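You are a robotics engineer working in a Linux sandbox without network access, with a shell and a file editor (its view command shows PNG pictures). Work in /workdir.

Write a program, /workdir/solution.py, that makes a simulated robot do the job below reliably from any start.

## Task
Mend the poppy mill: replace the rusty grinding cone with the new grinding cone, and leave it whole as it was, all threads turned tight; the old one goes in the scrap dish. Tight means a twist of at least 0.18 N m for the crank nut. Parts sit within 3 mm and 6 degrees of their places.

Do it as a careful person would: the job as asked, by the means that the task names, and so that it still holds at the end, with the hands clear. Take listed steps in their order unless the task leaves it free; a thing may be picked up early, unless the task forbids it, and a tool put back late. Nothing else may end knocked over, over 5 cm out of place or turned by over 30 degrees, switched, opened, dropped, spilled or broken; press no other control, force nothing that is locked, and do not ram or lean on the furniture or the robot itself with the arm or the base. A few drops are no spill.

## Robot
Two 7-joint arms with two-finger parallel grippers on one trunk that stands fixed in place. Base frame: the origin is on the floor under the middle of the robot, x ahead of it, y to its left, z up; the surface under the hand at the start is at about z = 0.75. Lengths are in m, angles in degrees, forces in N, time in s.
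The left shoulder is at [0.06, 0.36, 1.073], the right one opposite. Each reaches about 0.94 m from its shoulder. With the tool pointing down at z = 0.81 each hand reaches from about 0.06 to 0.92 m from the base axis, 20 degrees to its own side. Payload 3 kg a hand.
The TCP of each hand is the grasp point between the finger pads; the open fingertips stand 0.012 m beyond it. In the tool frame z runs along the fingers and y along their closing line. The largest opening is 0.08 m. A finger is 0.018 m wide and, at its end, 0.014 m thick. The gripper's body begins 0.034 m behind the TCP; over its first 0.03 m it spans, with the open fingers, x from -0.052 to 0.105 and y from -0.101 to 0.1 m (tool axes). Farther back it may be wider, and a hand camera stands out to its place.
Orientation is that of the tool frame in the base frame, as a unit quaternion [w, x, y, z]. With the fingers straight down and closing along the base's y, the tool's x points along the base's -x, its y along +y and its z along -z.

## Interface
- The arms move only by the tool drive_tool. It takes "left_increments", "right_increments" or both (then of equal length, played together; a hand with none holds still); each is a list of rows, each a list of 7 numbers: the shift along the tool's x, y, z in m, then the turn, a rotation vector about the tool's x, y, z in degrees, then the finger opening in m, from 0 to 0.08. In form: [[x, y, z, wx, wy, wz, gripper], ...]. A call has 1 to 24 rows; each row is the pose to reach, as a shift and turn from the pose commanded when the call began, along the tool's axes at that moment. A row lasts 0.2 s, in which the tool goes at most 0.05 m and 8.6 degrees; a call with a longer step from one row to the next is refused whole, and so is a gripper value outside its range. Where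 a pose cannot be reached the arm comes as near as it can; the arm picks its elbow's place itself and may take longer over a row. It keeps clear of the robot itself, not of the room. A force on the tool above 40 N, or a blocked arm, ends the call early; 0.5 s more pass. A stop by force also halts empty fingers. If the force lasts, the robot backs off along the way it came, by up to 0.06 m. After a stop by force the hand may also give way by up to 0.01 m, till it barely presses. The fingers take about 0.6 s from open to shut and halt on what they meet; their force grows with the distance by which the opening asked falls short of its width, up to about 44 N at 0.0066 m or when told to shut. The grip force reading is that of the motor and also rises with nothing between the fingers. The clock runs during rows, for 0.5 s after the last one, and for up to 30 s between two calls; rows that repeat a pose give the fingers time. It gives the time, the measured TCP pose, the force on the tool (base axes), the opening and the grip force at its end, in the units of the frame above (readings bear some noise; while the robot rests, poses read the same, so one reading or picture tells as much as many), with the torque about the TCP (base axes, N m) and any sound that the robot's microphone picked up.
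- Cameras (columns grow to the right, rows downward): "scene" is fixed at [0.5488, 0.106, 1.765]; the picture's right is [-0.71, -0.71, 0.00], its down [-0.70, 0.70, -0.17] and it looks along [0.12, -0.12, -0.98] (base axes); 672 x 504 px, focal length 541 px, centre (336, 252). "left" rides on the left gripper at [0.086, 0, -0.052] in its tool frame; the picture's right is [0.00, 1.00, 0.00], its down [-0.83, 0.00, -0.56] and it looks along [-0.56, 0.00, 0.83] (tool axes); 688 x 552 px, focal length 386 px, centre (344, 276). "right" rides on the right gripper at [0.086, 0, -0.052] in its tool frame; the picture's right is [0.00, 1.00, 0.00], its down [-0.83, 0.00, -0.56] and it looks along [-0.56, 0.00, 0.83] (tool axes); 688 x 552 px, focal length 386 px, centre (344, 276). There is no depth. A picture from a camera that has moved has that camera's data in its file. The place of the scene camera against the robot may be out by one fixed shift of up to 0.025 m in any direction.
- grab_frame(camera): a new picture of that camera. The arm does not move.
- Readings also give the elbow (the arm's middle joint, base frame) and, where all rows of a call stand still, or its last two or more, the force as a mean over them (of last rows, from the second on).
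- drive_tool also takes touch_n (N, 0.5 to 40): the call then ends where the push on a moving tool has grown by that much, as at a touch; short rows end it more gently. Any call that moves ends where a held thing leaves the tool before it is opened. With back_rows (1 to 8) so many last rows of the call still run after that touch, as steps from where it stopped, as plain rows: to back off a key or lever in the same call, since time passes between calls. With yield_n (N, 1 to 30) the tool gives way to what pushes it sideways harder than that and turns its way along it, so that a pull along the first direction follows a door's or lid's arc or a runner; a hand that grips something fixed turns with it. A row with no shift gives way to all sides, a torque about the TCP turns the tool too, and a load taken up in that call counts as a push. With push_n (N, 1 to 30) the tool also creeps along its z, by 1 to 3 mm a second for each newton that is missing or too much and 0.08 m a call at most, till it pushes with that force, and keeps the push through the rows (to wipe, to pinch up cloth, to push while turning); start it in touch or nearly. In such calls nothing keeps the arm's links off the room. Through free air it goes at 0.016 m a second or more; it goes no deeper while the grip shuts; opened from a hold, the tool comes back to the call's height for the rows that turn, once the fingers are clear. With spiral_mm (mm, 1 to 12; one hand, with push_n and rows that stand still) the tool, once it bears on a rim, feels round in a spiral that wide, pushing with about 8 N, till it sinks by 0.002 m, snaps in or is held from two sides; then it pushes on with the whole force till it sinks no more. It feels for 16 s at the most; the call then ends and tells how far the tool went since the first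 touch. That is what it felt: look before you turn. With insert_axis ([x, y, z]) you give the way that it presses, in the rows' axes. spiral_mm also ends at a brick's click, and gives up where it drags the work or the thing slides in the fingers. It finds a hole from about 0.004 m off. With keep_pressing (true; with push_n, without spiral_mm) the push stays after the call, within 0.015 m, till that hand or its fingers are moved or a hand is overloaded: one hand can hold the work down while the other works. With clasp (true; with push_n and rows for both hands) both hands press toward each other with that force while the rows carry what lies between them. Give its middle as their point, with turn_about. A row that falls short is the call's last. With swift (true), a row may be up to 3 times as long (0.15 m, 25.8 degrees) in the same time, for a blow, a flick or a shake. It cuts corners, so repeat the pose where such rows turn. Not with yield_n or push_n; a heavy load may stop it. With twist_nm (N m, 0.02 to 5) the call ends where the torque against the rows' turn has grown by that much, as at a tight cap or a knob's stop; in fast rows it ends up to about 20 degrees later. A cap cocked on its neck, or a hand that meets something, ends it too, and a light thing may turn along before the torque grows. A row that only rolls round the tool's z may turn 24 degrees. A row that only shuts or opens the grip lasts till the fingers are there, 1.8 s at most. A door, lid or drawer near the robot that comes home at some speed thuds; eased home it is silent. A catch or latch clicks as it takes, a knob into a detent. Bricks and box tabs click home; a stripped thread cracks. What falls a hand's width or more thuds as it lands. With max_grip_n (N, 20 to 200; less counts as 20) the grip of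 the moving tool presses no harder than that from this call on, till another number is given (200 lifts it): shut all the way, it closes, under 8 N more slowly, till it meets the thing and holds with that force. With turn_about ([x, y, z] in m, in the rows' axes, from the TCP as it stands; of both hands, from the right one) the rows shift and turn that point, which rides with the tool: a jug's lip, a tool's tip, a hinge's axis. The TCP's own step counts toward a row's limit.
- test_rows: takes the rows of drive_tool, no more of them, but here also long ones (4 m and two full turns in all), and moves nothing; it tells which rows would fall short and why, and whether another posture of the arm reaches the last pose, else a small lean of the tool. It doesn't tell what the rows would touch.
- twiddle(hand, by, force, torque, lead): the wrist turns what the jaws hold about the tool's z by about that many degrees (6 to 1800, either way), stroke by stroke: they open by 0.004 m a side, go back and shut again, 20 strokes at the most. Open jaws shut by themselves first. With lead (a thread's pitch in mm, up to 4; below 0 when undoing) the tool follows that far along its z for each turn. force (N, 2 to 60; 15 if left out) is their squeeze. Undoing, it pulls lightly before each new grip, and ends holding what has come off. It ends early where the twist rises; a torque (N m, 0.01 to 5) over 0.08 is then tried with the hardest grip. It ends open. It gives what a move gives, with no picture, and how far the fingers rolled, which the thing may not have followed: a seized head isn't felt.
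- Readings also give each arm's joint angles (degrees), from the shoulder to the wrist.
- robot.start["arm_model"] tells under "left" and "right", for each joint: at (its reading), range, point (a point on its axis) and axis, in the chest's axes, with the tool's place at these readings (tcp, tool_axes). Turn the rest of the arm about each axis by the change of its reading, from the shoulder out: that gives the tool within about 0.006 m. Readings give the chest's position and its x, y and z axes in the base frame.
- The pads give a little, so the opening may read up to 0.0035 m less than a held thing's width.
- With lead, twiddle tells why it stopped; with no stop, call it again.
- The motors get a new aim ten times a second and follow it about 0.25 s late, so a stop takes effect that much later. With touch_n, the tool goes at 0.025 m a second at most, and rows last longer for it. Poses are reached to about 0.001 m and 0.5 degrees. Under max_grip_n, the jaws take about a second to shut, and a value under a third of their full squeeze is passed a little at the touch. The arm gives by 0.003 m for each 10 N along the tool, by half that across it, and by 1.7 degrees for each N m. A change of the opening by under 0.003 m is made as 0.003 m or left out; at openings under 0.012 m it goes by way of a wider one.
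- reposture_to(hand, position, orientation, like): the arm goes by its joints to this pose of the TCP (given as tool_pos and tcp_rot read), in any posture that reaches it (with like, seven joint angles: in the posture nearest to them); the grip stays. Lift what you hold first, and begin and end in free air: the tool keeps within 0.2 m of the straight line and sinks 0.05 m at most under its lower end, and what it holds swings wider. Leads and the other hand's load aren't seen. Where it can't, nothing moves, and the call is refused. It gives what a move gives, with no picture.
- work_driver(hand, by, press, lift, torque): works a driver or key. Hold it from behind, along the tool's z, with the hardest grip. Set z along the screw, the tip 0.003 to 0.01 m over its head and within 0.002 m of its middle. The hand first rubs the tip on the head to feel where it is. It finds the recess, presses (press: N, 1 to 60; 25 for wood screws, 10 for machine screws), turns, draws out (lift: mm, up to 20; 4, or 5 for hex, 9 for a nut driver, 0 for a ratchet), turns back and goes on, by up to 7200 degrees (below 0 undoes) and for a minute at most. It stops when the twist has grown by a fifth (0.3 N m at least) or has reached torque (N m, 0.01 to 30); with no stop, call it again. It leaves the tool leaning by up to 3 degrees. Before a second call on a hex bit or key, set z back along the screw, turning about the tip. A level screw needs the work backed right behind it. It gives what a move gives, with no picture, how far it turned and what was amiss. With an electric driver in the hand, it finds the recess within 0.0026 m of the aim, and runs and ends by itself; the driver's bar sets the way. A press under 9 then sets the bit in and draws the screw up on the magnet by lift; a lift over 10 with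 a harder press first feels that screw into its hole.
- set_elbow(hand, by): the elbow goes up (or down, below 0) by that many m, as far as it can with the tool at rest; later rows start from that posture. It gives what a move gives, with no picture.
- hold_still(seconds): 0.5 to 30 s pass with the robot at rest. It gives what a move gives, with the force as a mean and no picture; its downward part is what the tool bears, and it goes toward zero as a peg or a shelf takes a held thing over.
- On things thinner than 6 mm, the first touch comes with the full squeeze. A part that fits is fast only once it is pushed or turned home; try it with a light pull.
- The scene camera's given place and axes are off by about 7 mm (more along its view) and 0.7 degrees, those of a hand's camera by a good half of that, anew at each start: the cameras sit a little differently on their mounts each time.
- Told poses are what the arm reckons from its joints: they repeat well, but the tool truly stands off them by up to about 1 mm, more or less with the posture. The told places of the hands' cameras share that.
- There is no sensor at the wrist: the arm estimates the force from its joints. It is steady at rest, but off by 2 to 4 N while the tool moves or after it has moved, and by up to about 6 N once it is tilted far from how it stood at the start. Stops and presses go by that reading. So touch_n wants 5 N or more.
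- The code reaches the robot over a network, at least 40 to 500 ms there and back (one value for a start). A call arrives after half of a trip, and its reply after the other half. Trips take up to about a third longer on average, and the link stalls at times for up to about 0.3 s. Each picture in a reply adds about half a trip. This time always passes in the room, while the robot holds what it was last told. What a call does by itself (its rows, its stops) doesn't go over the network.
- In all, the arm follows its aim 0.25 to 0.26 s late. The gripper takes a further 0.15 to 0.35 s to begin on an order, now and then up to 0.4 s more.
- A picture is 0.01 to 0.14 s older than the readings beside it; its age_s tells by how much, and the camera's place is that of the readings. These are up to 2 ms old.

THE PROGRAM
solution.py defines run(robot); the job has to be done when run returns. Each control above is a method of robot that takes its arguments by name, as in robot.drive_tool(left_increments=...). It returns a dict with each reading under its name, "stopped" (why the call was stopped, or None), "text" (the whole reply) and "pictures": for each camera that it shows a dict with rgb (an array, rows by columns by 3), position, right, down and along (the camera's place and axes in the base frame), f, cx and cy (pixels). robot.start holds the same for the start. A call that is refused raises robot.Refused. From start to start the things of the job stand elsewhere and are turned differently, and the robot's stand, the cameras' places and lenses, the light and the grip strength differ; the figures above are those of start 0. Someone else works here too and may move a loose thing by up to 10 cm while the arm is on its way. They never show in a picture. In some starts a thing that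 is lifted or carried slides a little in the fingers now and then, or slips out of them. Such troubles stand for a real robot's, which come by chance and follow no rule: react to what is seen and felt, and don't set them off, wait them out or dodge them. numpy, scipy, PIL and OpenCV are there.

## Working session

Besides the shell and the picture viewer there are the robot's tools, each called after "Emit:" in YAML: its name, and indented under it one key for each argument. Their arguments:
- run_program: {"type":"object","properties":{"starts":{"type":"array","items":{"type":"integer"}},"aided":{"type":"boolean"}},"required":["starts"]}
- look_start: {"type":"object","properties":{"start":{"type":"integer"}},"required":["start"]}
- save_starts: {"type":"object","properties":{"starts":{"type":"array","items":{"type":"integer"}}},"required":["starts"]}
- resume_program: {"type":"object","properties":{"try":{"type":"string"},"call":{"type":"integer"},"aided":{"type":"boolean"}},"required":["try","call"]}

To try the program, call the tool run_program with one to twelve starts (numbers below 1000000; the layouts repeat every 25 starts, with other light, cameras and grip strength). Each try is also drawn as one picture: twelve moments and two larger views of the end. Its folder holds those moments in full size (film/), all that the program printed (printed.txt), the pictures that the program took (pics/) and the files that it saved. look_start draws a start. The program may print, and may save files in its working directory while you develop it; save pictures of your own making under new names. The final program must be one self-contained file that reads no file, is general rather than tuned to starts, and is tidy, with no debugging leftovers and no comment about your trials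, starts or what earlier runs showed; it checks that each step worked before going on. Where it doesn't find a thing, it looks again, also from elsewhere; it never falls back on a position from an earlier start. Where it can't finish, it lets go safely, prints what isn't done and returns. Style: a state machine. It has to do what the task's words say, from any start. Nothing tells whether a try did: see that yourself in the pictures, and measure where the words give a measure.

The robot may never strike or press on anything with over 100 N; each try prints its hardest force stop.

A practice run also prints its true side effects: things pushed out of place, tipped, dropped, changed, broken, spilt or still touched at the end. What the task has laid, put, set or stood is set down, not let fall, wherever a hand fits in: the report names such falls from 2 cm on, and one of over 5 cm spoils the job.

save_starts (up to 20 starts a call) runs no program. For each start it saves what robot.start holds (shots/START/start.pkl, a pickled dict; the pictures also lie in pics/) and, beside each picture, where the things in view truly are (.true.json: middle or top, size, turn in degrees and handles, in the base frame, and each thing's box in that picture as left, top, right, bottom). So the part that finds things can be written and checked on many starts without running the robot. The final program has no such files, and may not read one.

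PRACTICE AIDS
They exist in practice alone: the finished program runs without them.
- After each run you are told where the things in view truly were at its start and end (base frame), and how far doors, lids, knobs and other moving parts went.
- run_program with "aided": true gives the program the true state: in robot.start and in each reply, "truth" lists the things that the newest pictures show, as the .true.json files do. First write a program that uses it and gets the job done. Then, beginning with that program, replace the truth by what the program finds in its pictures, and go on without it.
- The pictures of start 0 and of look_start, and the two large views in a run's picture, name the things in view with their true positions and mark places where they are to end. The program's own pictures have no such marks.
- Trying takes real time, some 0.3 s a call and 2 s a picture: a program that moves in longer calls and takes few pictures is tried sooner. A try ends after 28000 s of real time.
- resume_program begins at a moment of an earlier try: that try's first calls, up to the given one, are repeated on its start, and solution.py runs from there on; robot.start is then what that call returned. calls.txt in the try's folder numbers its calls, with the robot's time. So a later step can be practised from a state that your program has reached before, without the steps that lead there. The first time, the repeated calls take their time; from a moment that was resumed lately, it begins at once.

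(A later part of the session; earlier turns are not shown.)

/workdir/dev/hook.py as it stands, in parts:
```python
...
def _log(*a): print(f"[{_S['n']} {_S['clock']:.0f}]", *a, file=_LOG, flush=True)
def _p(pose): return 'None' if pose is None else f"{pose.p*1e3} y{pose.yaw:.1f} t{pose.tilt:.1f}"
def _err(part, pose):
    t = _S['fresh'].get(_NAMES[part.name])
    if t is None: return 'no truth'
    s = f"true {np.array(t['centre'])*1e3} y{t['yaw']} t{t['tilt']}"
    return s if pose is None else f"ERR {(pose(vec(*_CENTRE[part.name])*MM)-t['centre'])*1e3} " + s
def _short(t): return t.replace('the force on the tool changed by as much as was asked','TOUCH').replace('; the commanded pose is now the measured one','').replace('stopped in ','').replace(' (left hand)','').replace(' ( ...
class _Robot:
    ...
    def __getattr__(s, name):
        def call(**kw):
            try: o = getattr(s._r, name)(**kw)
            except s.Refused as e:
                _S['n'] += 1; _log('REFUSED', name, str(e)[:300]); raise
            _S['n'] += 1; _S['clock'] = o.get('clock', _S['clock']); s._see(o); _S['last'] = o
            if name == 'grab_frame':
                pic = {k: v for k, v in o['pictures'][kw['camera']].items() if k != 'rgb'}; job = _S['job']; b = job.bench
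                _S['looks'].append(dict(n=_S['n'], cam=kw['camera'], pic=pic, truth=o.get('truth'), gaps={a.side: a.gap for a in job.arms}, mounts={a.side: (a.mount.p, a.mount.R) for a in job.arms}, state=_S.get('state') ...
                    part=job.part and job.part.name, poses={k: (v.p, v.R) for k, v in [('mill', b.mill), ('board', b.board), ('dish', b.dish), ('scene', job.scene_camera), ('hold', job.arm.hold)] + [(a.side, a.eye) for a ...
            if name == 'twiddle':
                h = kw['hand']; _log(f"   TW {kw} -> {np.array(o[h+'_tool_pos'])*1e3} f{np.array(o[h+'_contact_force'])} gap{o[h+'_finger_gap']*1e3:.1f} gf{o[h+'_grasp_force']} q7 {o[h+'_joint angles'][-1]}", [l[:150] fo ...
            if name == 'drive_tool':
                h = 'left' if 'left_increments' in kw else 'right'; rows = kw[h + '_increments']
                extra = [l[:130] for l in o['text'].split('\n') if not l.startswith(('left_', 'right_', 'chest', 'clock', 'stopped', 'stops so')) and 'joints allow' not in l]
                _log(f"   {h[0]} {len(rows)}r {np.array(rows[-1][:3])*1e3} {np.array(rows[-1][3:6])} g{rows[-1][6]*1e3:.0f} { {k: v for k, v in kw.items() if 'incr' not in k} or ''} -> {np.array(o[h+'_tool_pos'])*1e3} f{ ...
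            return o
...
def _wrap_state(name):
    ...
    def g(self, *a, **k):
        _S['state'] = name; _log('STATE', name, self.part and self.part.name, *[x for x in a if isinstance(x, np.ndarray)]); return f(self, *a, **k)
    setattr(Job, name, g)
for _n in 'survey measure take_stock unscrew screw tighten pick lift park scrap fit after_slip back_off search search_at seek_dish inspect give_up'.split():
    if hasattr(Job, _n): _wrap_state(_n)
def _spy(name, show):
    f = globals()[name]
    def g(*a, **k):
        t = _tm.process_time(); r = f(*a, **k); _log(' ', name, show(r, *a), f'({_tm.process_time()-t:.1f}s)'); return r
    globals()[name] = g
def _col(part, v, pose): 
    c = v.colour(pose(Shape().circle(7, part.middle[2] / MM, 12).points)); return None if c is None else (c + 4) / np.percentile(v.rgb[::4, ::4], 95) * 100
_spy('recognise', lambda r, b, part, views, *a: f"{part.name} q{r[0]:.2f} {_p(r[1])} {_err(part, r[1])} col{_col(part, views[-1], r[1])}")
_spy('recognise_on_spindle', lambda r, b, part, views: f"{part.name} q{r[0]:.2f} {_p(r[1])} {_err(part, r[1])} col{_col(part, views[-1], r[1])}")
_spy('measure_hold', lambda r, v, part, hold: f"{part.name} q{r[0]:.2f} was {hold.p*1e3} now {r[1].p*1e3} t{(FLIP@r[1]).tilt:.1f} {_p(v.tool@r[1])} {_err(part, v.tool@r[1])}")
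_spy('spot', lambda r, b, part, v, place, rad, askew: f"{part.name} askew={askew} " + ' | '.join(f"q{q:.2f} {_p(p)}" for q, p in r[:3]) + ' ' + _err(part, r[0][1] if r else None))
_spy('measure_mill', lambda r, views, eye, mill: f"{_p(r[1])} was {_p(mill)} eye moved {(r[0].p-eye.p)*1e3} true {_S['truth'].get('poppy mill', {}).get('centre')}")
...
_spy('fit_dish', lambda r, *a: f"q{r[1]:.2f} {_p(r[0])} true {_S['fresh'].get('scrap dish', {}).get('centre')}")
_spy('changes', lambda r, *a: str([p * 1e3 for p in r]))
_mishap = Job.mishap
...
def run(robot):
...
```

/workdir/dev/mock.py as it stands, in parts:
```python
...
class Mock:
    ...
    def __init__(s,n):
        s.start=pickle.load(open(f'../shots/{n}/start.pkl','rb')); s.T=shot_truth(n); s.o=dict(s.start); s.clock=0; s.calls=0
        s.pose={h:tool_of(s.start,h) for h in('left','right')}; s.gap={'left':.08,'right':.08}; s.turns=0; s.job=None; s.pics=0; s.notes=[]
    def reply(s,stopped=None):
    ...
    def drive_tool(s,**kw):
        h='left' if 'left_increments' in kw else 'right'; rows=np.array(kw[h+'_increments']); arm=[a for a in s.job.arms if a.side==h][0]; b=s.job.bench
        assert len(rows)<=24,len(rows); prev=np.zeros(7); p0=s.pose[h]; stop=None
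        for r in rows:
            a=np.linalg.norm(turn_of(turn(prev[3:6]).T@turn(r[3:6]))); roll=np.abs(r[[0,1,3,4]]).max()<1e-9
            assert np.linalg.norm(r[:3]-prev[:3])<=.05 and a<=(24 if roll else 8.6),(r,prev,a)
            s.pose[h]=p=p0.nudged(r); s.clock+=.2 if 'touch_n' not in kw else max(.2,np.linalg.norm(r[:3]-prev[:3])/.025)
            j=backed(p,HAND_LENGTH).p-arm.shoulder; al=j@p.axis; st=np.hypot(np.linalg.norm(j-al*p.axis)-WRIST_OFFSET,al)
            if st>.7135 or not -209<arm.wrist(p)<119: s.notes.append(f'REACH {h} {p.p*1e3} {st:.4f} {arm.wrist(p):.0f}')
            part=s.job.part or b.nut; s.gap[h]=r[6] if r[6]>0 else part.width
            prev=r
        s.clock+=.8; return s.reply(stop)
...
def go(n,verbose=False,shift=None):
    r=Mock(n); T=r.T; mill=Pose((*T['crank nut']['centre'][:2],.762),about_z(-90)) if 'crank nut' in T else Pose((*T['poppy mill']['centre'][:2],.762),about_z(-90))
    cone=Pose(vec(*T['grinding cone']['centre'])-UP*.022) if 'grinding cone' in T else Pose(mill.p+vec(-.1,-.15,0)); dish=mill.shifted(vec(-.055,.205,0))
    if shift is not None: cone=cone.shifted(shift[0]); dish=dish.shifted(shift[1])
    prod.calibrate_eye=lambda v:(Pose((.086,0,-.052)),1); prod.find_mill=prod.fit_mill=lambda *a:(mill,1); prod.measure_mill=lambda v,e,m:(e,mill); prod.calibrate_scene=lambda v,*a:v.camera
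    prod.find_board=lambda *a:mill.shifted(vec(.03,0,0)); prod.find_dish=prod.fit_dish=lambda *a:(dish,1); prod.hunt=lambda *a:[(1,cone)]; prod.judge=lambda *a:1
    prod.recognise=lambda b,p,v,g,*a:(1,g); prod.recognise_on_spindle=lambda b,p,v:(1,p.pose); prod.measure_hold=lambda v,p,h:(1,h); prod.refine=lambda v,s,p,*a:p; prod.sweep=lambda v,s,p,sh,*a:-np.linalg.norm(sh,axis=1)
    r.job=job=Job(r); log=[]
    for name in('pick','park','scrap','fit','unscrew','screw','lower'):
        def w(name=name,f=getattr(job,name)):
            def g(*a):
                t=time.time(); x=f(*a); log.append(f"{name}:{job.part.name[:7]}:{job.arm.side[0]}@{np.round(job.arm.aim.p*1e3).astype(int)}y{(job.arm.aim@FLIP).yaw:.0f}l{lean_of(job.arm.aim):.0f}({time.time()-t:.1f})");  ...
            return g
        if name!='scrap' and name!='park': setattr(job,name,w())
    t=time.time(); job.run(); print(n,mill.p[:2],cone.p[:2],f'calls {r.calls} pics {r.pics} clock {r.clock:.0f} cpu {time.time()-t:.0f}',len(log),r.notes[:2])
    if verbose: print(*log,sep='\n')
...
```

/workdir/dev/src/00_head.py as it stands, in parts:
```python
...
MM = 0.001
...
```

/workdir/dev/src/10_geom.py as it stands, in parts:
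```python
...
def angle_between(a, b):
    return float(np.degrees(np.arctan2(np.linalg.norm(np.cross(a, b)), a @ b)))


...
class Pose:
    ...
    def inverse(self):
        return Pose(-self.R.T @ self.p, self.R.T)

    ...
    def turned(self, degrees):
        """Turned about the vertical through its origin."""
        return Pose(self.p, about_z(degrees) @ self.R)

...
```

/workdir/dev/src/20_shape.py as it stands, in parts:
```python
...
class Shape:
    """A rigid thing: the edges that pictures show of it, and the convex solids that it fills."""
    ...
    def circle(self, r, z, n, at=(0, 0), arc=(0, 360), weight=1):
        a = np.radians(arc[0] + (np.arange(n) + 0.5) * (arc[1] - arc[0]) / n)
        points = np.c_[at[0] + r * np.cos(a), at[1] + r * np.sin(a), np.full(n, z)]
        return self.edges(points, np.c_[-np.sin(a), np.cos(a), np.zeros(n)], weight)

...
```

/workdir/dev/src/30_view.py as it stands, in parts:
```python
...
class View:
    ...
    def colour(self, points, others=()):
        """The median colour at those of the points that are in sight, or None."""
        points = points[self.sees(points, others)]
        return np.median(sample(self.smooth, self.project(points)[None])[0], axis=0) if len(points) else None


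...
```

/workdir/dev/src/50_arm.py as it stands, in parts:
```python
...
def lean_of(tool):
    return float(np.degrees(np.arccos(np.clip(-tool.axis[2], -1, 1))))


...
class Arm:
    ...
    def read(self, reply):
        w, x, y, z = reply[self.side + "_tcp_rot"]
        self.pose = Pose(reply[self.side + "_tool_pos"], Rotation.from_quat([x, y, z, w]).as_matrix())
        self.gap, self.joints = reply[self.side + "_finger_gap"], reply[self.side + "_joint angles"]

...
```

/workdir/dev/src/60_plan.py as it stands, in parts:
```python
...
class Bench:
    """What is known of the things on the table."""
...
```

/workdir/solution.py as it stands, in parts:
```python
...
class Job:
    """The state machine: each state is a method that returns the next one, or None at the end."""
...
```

```bash
cd /workdir/dev; python - <<'EOF'
p='hook.py'; s=open(p).read()
s=s.replace("'survey measure take_stock unscrew screw tighten pick lift park scrap fit after_slip back_off search search_at seek_dish inspect give_up'","'survey measure take_stock unscrew screw straighten make_room pick lift park scrap fit after_slip back_off search search_at seek_mill seek_dish inspect give_up'")
s=s.replace("*[x for x in a if isinstance(x, np.ndarray)])","*[x * 1e3 if isinstance(x, np.ndarray) else _tb.format_exc() for x in a if isinstance(x, (np.ndarray, Exception))])")
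s=s.replace("lambda r, v, part, hold: f","lambda r, v, part, handle, hold: f")
s=s.replace("v.colour(pose(Shape().circle(7, part.middle[2] / MM, 12).points))","v.colour(pose(part.core))")
s=s.replace("for q, p in r[:3]) + ' ' + _err(part, r[0][1] if r else None))","for q, p in sorted(r, key=lambda f: -f[0])[:2]) + ' ' + _err(part, max(r, key=lambda f: f[0])[1]))")
s=s.replace("_spy('changes', lambda r, *a: str([p * 1e3 for p in r]))","""_spy('likely_places', lambda r, b, part, ch: ' '.join(f"{p[:2]*1e3}r{q*1e3:.0f}" for p, q in r[:6]) + f' last {part.last_seen.p*1e3} ' + _err(part, None))
_plan = Bench.plan_grasp
def _pl(self, part, arms, *a):
    r = _plan(self, part, arms, *a)
    _log('  plan', part.name, r and f"{r[0].side} h{part.handles.index(r[1])} lean{lean_of(r[2]):.0f} askew{angle_between(-r[2].axis, part.pose.axis):.0f} open+{(r[3]-r[1].width)*1e3:.0f} at {r[2].inverse()(part.pose(r[1].middle))*1e3}"); return r
Bench.plan_grasp = _pl
_lower = Job.lower
def _lo(self, tool): _log('  lower', f"lean{lean_of(tool):.0f}", _p(tool @ self.arm.hold)); return _lower(self, tool)
Job.lower = _lo""")
s=s.replace("            if name == 'twiddle':","            if name == 'reposture_to': _log('   REPOSTURE', o[kw['hand'] + '_joint angles'], _short(o['stopped'] or ''))\n            if name == 'twiddle':")
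open(p,'w').write(s)
p='mock.py'; s=open(p).read()
s=s.replace("part=s.job.part or b.nut; s.gap[h]=r[6] if r[6]>0 else part.width","part=s.job.part or b.nut; s.gap[h]=r[6] if r[6]>0 else (arm.handle if arm.part else part.handles[0]).width")
s=s.replace("prod.measure_hold=lambda v,p,h:(1,h);","prod.measure_hold=lambda v,p,hd,h:(1,h); prod.has_colour=lambda *a:True; prod.follow_mill=lambda v,m,o:(m,1);")
s=s.replace("prod.recognise_on_spindle=lambda b,p,v:(1,p.pose)","prod.recognise_on_spindle=lambda b,p,v:(1,p.pose.turned(r.jump.pop()) if p is b.crank and job.threaded and r.jump else p.pose)")
s=s.replace("s.notes=[]","s.notes=[]; s.jump=[0,0,(-15,18,70,-170)[n%4]]")
s=s.replace("for name in('pick','park','scrap','fit','unscrew','screw','lower'):","for name in('pick','park','scrap','fit','unscrew','screw','lower','straighten'):")
s=s.replace("    t=time.time(); job.run();","    import traceback; gu=job.give_up; job.give_up=lambda e:(traceback.print_exc(),gu(e))\n    t=time.time(); job.run();")
open(p,'w').write(s)
EOF
export OMP_NUM_THREADS=1 OPENBLAS_NUM_THREADS=1; python mock.py 1; (python mock.py 0 2 3 4 5 6 7 8 9 10 11 12 > /tmp/a0.txt 2>&1 & python mock.py 13 14 15 16 17 18 19 20 21 22 23 24 > /tmp/a1.txt 2>&1; wait); cat /tmp/a0.txt /tmp/a1.txt | grep -v "^The"; cat /tmp/a0.txt /tmp/a1.txt | grep "^The" | sort | uniq -c
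```

```text
The crank has turned away from its place.
The mill is mended and the rusty cone lies in the scrap dish.
1 [ 0.77 -0.08] [ 0.69 -0.25] calls 144 pics 41 clock 727 cpu 12 19 []
unscrew:crank n:r@[765 -80 912]y-58l0(0.0)
lower:crank n:r@[575 -80 805]y29l0(0.0)
pick:crank:r@[765 -79 890]y90l5(0.4)
lower:crank:r@[ 555 -194  805]y90l5(0.0)
pick:bearing:r@[765 -80 878]y90l0(0.2)
lower:bearing:r@[535 -20 803]y45l0(0.0)
pick:rusty g:r@[765 -80 869]y30l0(6.3)
lower:rusty g:r@[700 118 854]y30l0(0.0)
pick:new gri:r@[ 695 -246  801]y30l0(0.6)
fit:new gri:r@[765 -80 914]y40l0(0.3)
pick:bearing:r@[535 -20 763]y45l0(0.3)
fit:bearing:r@[765 -80 925]y90l0(0.2)
pick:crank:r@[ 555 -198  764]y90l5(0.4)
fit:crank:r@[765 -79 934]y90l5(0.2)
pick:crank n:r@[575 -80 764]y60l0(0.5)
fit:crank n:r@[765 -80 956]y53l0(0.2)
screw:crank n:r@[765 -80 949]y53l0(0.0)
straighten:crank:r@[ 765 -162  953]y90l0(0.1)
screw:crank n:r@[765 -80 949]y22l0(0.1)
0 [0.77 0.02] [ 0.63 -0.18] calls 146 pics 41 clock 737 cpu 12 19 []
2 [0.77 0.02] [ 0.7  -0.21] calls 190 pics 56 clock 1103 cpu 15 28 []
3 [ 0.77 -0.08] [ 0.64 -0.22] calls 177 pics 52 clock 1082 cpu 16 25 []
4 [ 0.77 -0.08] [ 0.7 -0.2] calls 144 pics 41 clock 729 cpu 14 19 []
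5 [ 0.77 -0.08] [ 0.65 -0.12] calls 142 pics 41 clock 730 cpu 14 19 []
6 [0.77 0.07] [ 0.7  -0.06] calls 176 pics 52 clock 1075 cpu 15 25 []
7 [0.77 0.02] [ 0.64 -0.05] calls 187 pics 56 clock 1100 cpu 16 28 []
8 [0.81 0.12] [ 0.79 -0.05] calls 190 pics 56 clock 1102 cpu 15 28 []
9 [0.77 0.02] [ 0.73 -0.15] calls 160 pics 45 clock 767 cpu 14 22 []
10 [0.77 0.02] [ 0.66 -0.14] calls 176 pics 52 clock 1074 cpu 13 25 []
11 [ 0.77 -0.08] [ 0.65 -0.26] calls 175 pics 52 clock 1079 cpu 12 25 []
12 [ 0.77 -0.08] [ 0.7  -0.23] calls 142 pics 41 clock 727 cpu 15 19 []
13 [ 0.77 -0.08] [ 0.66 -0.23] calls 144 pics 41 clock 730 cpu 14 19 []
14 [0.77 0.02] [ 0.7  -0.21] calls 190 pics 56 clock 1106 cpu 16 28 []
15 [ 0.77 -0.03] [ 0.64 -0.25] calls 189 pics 56 clock 1103 cpu 16 28 []
16 [ 0.77 -0.03] [ 0.73 -0.24] calls 142 pics 41 clock 727 cpu 13 19 []
17 [ 0.77 -0.08] [ 0.67 -0.22] calls 142 pics 41 clock 727 cpu 14 19 []
18 [0.77 0.02] [ 0.61 -0.16] calls 176 pics 52 clock 1075 cpu 13 25 []
19 [0.77 0.07] [ 0.68 -0.2 ] calls 204 pics 60 clock 1135 cpu 16 31 []
20 [0.77 0.07] [0.65 0.03] calls 141 pics 41 clock 724 cpu 13 19 ['REACH left [765. -12. 953.] 0.7146 -62', 'REACH left [765. -12. 953.] 0.7146 -62']
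21 [ 0.77 -0.03] [ 0.69 -0.26] calls 143 pics 41 clock 726 cpu 10 19 []
22 [ 0.77 -0.08] [ 0.69 -0.25] calls 176 pics 52 clock 1078 cpu 10 25 []
23 [0.77 0.02] [ 0.73 -0.14] calls 204 pics 60 clock 1132 cpu 15 31 []
24 [ 0.77 -0.03] [ 0.71 -0.27] calls 142 pics 41 clock 724 cpu 12 19 []
     24 The crank has turned away from its place.
     24 The mill is mended and the rusty cone lies in the scrap dish.
```

```bash
cd /workdir; ls dev dev/src; wc -l dev/src/*; cat dev/build.sh; cat dev/src/00_head.py dev/src/10_geom.py dev/src/20_shape.py
```

```text
dev:
a.py
ba.py
ba1.pkl
ba2.pkl
ba2.py
ba3.pkl
ba3.py
ba4.pkl
ba4.py
ba5.pkl
ba5.py
ba6.pkl
ba6.py
build.sh
c.png
cal.py
drops.py
ds.py
e1.py
e10.py
e11.py
e12.py
e13.py
e2.py
e3.py
e4.py
e5.py
e6.py
e7.py
e8.py
e9.py
elib.py
hook.py
lib0.py
lk.py
m1.png
m2.png
mock.py
mont.py
old
ov.py
prod.py
scan.py
src
t1.py
t10.py
t11.py
t12.py
t13.py
t2.py
t3.py
t4.py
t5.py
t6.py
t7.py
t8.py
t9.py

dev/src:
00_head.py
10_geom.py
20_shape.py
30_view.py
40_find.py
50_arm.py
60_plan.py
65_recognise.py
68_search.py
70_job.py
   16 dev/src/00_head.py
  102 dev/src/10_geom.py
  186 dev/src/20_shape.py
  205 dev/src/30_view.py
  100 dev/src/40_find.py
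  187 dev/src/50_arm.py
  323 dev/src/60_plan.py
   63 dev/src/65_recognise.py
  137 dev/src/68_search.py
  571 dev/src/70_job.py
 1890 total
#!/bin/bash
cd /workdir/dev
cat src/*.py > /workdir/solution.py
for f in "$@"; do cat $f >> /workdir/solution.py; done
python -m py_compile /workdir/solution.py && wc -l /workdir/solution.py
"""Mends the poppy mill: a new grinding cone goes in, the rusty one goes to the scrap dish.

Things are found by fitting edge models of them to the pictures. A state machine takes the parts off and puts
them back one by one; it looks before each grasp and each fit, and checks each step before the next.
"""

import collections
import copy
import itertools

import cv2
import numpy as np
from scipy.spatial.transform import Rotation

MM = 0.001
UP = np.array([0.0, 0.0, 1.0])


# ---------------------------------------------------------------- geometry

def vec(*values):
    return np.array(values, float)


def unit(v):
    return v / max(np.linalg.norm(v), 1e-12)


def span(a, b):
    """Distance between two places, seen from above."""
    return float(np.hypot(a[0] - b[0], a[1] - b[1]))


def wrap(degrees, period=360.0):
    return (degrees + period / 2) % period - period / 2


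def turn(rotvec):
    """Rotation matrix of a rotation vector in degrees."""
    return cv2.Rodrigues(np.radians(np.asarray(rotvec, float)))[0]


def turn_of(matrix):
    return Rotation.from_matrix(matrix).as_rotvec(degrees=True)


def about_z(degrees):
    return turn([0, 0, degrees])


def angle_between(a, b):
    return float(np.degrees(np.arctan2(np.linalg.norm(np.cross(a, b)), a @ b)))


def swing(a, b):
    """The shortest rotation that takes the direction a to b."""
    axis = np.cross(a, b)
    if np.linalg.norm(axis) < 1e-9:
        axis = np.cross(a, [0.36, 0.8, 0.48])
    return turn(unit(axis) * angle_between(a, b))


def grid(*axes):
    return np.stack(np.meshgrid(*axes, indexing="ij"), axis=-1).reshape(-1, len(axes)).astype(float)


def ticks(half, step):
    n = int(round(half / step))
    return np.arange(-n, n + 1) * step


class Pose:
    def __init__(self, p=(0, 0, 0), R=None):
        self.p = np.array(p, float)
        self.R = np.eye(3) if R is None else np.array(R, float)

    def __matmul__(self, other):
        return Pose(self.p + self.R @ other.p, self.R @ other.R)

    def __call__(self, points):
        return np.asarray(points, float) @ self.R.T + self.p

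    def inverse(self):
        return Pose(-self.R.T @ self.p, self.R.T)

    def shifted(self, by):
        return Pose(self.p + by, self.R)

    def raised(self, by):
        return self.shifted(UP * by)

    def at_height(self, z):
        return self.raised(z - self.p[2])

    def turned(self, degrees):
        """Turned about the vertical through its origin."""
        return Pose(self.p, about_z(degrees) @ self.R)

    def nudged(self, step):
        """Shifted (m) and turned (degrees) along and about its own axes."""
        return self @ Pose(step[:3], turn(step[3:6]))

    @property
    def axis(self):
        return self.R[:, 2]

    @property
    def yaw(self):
        x = swing(self.axis, UP) @ self.R[:, 0]
        return float(np.degrees(np.arctan2(x[1], x[0])))

    @property
    def tilt(self):
        return angle_between(self.axis, UP)


def alike(a, b, distance, degrees):
    return np.linalg.norm(a.p - b.p) < distance and (a.R * b.R).sum() > 1 + 2 * np.cos(np.radians(degrees))


# ---------------------------------------------------------------- shapes (built in mm, kept in m)

class Shape:
    """A rigid thing: the edges that pictures show of it, and the convex solids that it fills."""

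    def __init__(self):
        self.points, self.tangents, self.weights = np.zeros((0, 3)), np.zeros((0, 3)), np.zeros(0)
        self.normals, self.offsets, self.firsts = np.zeros((0, 3)), np.zeros(0), []
        self.rounds = []

    def edges(self, points, tangents, weight):
        self.points = np.vstack([self.points, points * MM])
        self.tangents = np.vstack([self.tangents, np.broadcast_to(tangents, points.shape)])
        self.weights = np.append(self.weights, np.full(len(points), float(weight)))
        return self

    def circle(self, r, z, n, at=(0, 0), arc=(0, 360), weight=1):
        a = np.radians(arc[0] + (np.arange(n) + 0.5) * (arc[1] - arc[0]) / n)
        points = np.c_[at[0] + r * np.cos(a), at[1] + r * np.sin(a), np.full(n, z)]
        return self.edges(points, np.c_[-np.sin(a), np.cos(a), np.zeros(n)], weight)

    def line(self, a, b, n, weight=1):
        a, b = vec(*a), vec(*b)
        return self.edges(a + np.outer((np.arange(n) + 0.5) / n, b - a), unit(b - a), weight)

    def rectangle(self, half_x, half_y, z, n, corner, weight=1):
        for s in (-1, 1):
            self.line((corner - half_x, s * half_y, z), (half_x - corner, s * half_y, z), n, weight)
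            self.line((s * half_x, corner - half_y, z), (s * half_x, half_y - corner, z), n, weight)
        return self

    def solid(self, normals, offsets):
        lengths = np.linalg.norm(normals, axis=1)
        self.firsts.append(len(self.offsets))
        self.normals = np.vstack([self.normals, normals / lengths[:, None]])
        self.offsets = np.append(self.offsets, offsets / lengths * MM)
        return self

    def box(self, a, b):
        return self.solid(np.vstack([np.eye(3), -np.eye(3)]), np.r_[np.maximum(a, b), -np.minimum(a, b)])

    def round(self, r0, z0, r1, z1, n=0, at=(0, 0), weight=1):
        """A solid of revolution, with n edge points on each side of its outline."""
        slope = (r1 - r0) / (z1 - z0)
        a = np.radians(np.arange(0, 360, 22.5))
        sides = np.c_[np.cos(a), np.sin(a), np.full(len(a), -slope)]
        if n:
            self.rounds.append((r0 * MM, z0 * MM, r1 * MM, z1 * MM, n, vec(*at) * MM, weight))
        return self.solid(np.vstack([sides, UP, -UP]), np.r_[0.98 * r0 - slope * z0 + sides[:, :2] @ at, z1, -z0])

    def wall(self, r0, z0, r1, z1, thickness):
        """A round wall, hollow within; the radii are those of its inner face."""
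        slope = (r1 - r0) / (z1 - z0)
        for a in np.arange(0, 360, 22.5):
            faces = [vec(-1, 0, slope), vec(1, 0, -slope), vec(-0.2, 1, 0), vec(-0.2, -1, 0), UP, -UP]
            inner = r0 - slope * z0
            self.solid(np.array(faces) @ about_z(a).T, vec(-inner, inner + thickness, 0, 0, z1, -z0))
        return self

    def distance(self, points):
        """Distance of each point from the solids, on the safe side; below zero within them."""
        return np.maximum.reduceat(points @ self.normals.T - self.offsets, self.firsts, axis=1).min(axis=1)

    def last_hit(self, starts, ends):
        """How far along each line (0 to 1) it last leaves a solid; 0 where it meets none."""
        room = self.offsets - 0.3 * MM - starts @ self.normals.T
        rate = (ends - starts) @ self.normals.T
        t = room / np.where(np.abs(rate) < 1e-12, 1e-12, rate)
        enter = np.maximum.reduceat(np.where(rate < -1e-12, t, 0), self.firsts, axis=1)
        leave = np.minimum.reduceat(np.where(rate >= -1e-12, t, 1), self.firsts, axis=1)
        return np.where(np.maximum(enter, 0) < leave, np.minimum(leave, 1), 0).max(axis=1)

    def hides(self, points, eye):
        return self.last_hit(points, eye) > 0 if self.firsts else np.zeros(len(points), bool)

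    def outline(self, eye):
        """Points, tangents and weights of the edges that an eye sees; all in the shape's own frame."""
        points, tangents, weights = [self.points], [self.tangents], [self.weights]
        for r0, z0, r1, z1, n, at, weight in self.rounds:
            away = eye[:2] - at
            cosine = (r0 + (r1 - r0) / (z1 - z0) * (eye[2] - z0)) / max(np.linalg.norm(away), 1e-9)
            for s in (-1, 1) if abs(cosine) < 0.9 else ():
                a = np.arctan2(away[1], away[0]) + s * np.arccos(cosine)
                out = vec(np.cos(a), np.sin(a))
                low, high = np.r_[at + r0 * out, z0], np.r_[at + r1 * out, z1]
                points.append(low + np.outer((np.arange(n) + 0.5) / n, high - low))
                tangents.append(np.tile(unit(high - low), (n, 1)))
                weights.append(np.full(n, float(weight)))
        points = np.vstack(points)
        seen = ~self.hides(points, eye)
        return points[seen], np.vstack(tangents)[seen], np.concatenate(weights)[seen]


def pad_edges(gap):
    """The dark finger pads in the tool's frame, as the hand's camera sees them."""
    shape = Shape()
    for s in (-1, 1):
        y = s * (gap / 2 / MM + vec(1.5, 2, 6.5, 7.88, 8.98))
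        shape.line((9.89, y[1], 8.65), (9.89, y[3], 8.65), 8).line((9.89, y[4], -4), (9.89, y[4], 8), 10)
        shape.line((7, y[3], -6.22), (-6, y[3], -6.22), 10).line((-7.4, y[0], -6.22), (-7.4, y[2], -6.22), 8)
        shape.line((9.89, y[1], -6.22), (9.89, y[2], -6.22), 4, 0.5)
    return shape


def finger_boxes(gap):
    """Opposite corners (mm) of the boxes that the fingers fill in the tool's frame."""
    half = gap / 2 / MM
    return [(vec(-8.5, s * (half + inner), low), vec(10.5, s * (half + outer), high)) for s in (-1, 1)
            for inner, outer, low, high in ((0, 14.5, -7, 9.5), (8, 26, -20, -6), (14, 32, -34, -20))]


def fingers_shape(gap):
    """The room that the fingers take up, with points all over them."""
    shape, half = Shape(), gap / 2 / MM
    for s in (-1, 1):
        for inner, outer, low, high in ((0, 14, -7, 12), (8, 24, -20, -7), (14, 30, -34, -20)):
            a, b = vec(-9, s * (half + inner), low), vec(9, s * (half + outer), high)
            shape.box(a, b).edges(grid(np.linspace(a[0], b[0], 3), np.linspace(a[1], b[1], 3), [high]), UP, 0)
    return shape


def palm_shape():
    """The gripper's body with its camera, and the wrist behind it."""
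    bevels = [(-0.82, 0, 0.57), (0.62, 0, 0.79), (0, 0.64, 0.77), (0, -0.64, 0.77)]
    shape = Shape().solid(np.vstack([np.eye(3), -np.eye(3), bevels]), vec(105, 101, -34, 52, 101, 150, 18, 21, 34, 34))
    for z, low, high, half in ((-34, -46, 78, 93), (-43, -52, 89, 101), (-56, -52, 105, 101), (-90, -52, 105, 101)):
        shape.edges(grid(np.linspace(low, high, 7), np.linspace(-half, half, 9), [z]), UP, 0)
    return shape.round(65, -290, 65, -120).circle(65, -120, 12).circle(65, -205, 12).circle(65, -290, 12)


def mill_shape():
    """The mill without its loose parts: origin under the spindle, x toward the crank's side of the bridge."""
    shape = Shape().circle(57.93, 104.93, 56).circle(54.85, 104.93, 56).circle(57.98, 99.3, 56)
    shape.rectangle(74.85, 74.85, 7.4, 8, 8, 0.5).rectangle(61.85, 61.85, 58, 8, 8, 0.5)
    shape.box((-74, -74, 0), (74, 74, 7.4)).box((-61.5, -61.5, 0), (61.5, 61.5, 58)).round(26, 58, 26, 76)
    shape.wall(23.8, 76, 55.2, 101, 3).wall(55.2, 99.6, 55.2, 105, 1.5).round(4, 60, 4, 140)
    for s in (-1, 1):
        shape.box((s * 58, -8, 98), (s * 76, 8, 105)).round(3, 105, 2, 114, at=(s * 67, 0))
        shape.line((s * 76, -8, 105), (s * 76, 8, 105), 3, 0).circle(1.7, 114, 2, (s * 67, 0), weight=0)
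    return shape.circle(2.7, 140, 8, weight=0)


def dish_shape():
    shape = Shape().rectangle(54.6, 54.6, 17, 10, 16).rectangle(51.8, 51.8, 17.6, 10, 16, 0.5)
    for k, at in enumerate(((39, 39), (-39, 39), (-39, -39), (39, -39))):
        shape.circle(15.6, 17, 4, at, (90 * k, 90 * k + 90))
    for s in (-1, 1):
        shape.box((s * 52, -50, 0), (s * 54, 50, 17)).box((-50, s * 52, 0), (50, s * 54, 17))
    return shape.box((-50, -50, 0), (50, 50, 4))


def cone_shape():
    shape = Shape().circle(8.35, 44, 28).circle(9, 43.2, 20).circle(4.5, 43.6, 20).circle(12, 22, 20).circle(21, 0.2, 36)
    return shape.round(8.97, 22, 8.97, 43.2, 8).round(9, 43.2, 8.4, 43.85).round(21, 0.2, 12, 22, 4, weight=0.5)


def bridge_shape():
    shape = Shape().circle(4.45, 9, 16).circle(4.45, 0, 16).box((-67, -11, 0), (67, 11, 9))
    for s in (-1, 1):
        for z in (0, 9):
            shape.line((-66, s * 11.05, z), (66, s * 11.05, z), 16, 0.6)
            shape.circle(11, z, 10, (s * 67, 0), (-90 * s, 180 - 90 * s)).circle(3.45, z, 12, (s * 67, 0))
        shape.round(11, 0, 11, 9, at=(s * 67, 0))
    return shape


def crank_shape():
    shape = Shape().circle(10.35, 14, 32).circle(11, 13.2, 24).circle(4.5, 13.6, 16).circle(11, 0.5, 24)
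    shape.round(11, 0.5, 11, 13.2, 4).round(11, 13.2, 10.4, 13.85).box((10, -6.5, 0.3), (89, 6.5, 4))
    for s in (-1, 1):
        shape.line((13, s * 7, 3.8), (70, s * 7, 3.8), 14).line((13, s * 5.75, 5), (70, s * 5.75, 5), 7)
    shape.circle(11.8, 13, 8, (82, 0), weight=0).circle(11.8, 35, 8, (82, 0), weight=0).circle(7, 0.3, 4, (82, 0), weight=0)
    shape.circle(7.7, 42, 16, (82, 0)).round(11.8, 13, 11.8, 35, 7, (82, 0))
    return shape.round(11.8, 35, 7.8, 42, 2, (82, 0)).round(7.5, 6, 11.8, 13, 2, (82, 0))


def nut_shape():
    shape = Shape().circle(13.72, 16, 36).circle(4.25, 16, 16).circle(13.8, 6, 36).circle(4.25, 0, 16)
    return shape.round(13.75, 6, 13.75, 16, 4).round(7.2, 0, 7.2, 6, 2).circle(7.2, 0, 20)


PALM, MILL, DISH = palm_shape(), mill_shape(), dish_shape()
CONE, BRIDGE, CRANK, NUT = cone_shape(), bridge_shape(), crank_shape(), nut_shape()
BOARD = Shape().rectangle(340, 165, -1, 16, 10).box((-340, -165, -12), (340, 165, -1))
```

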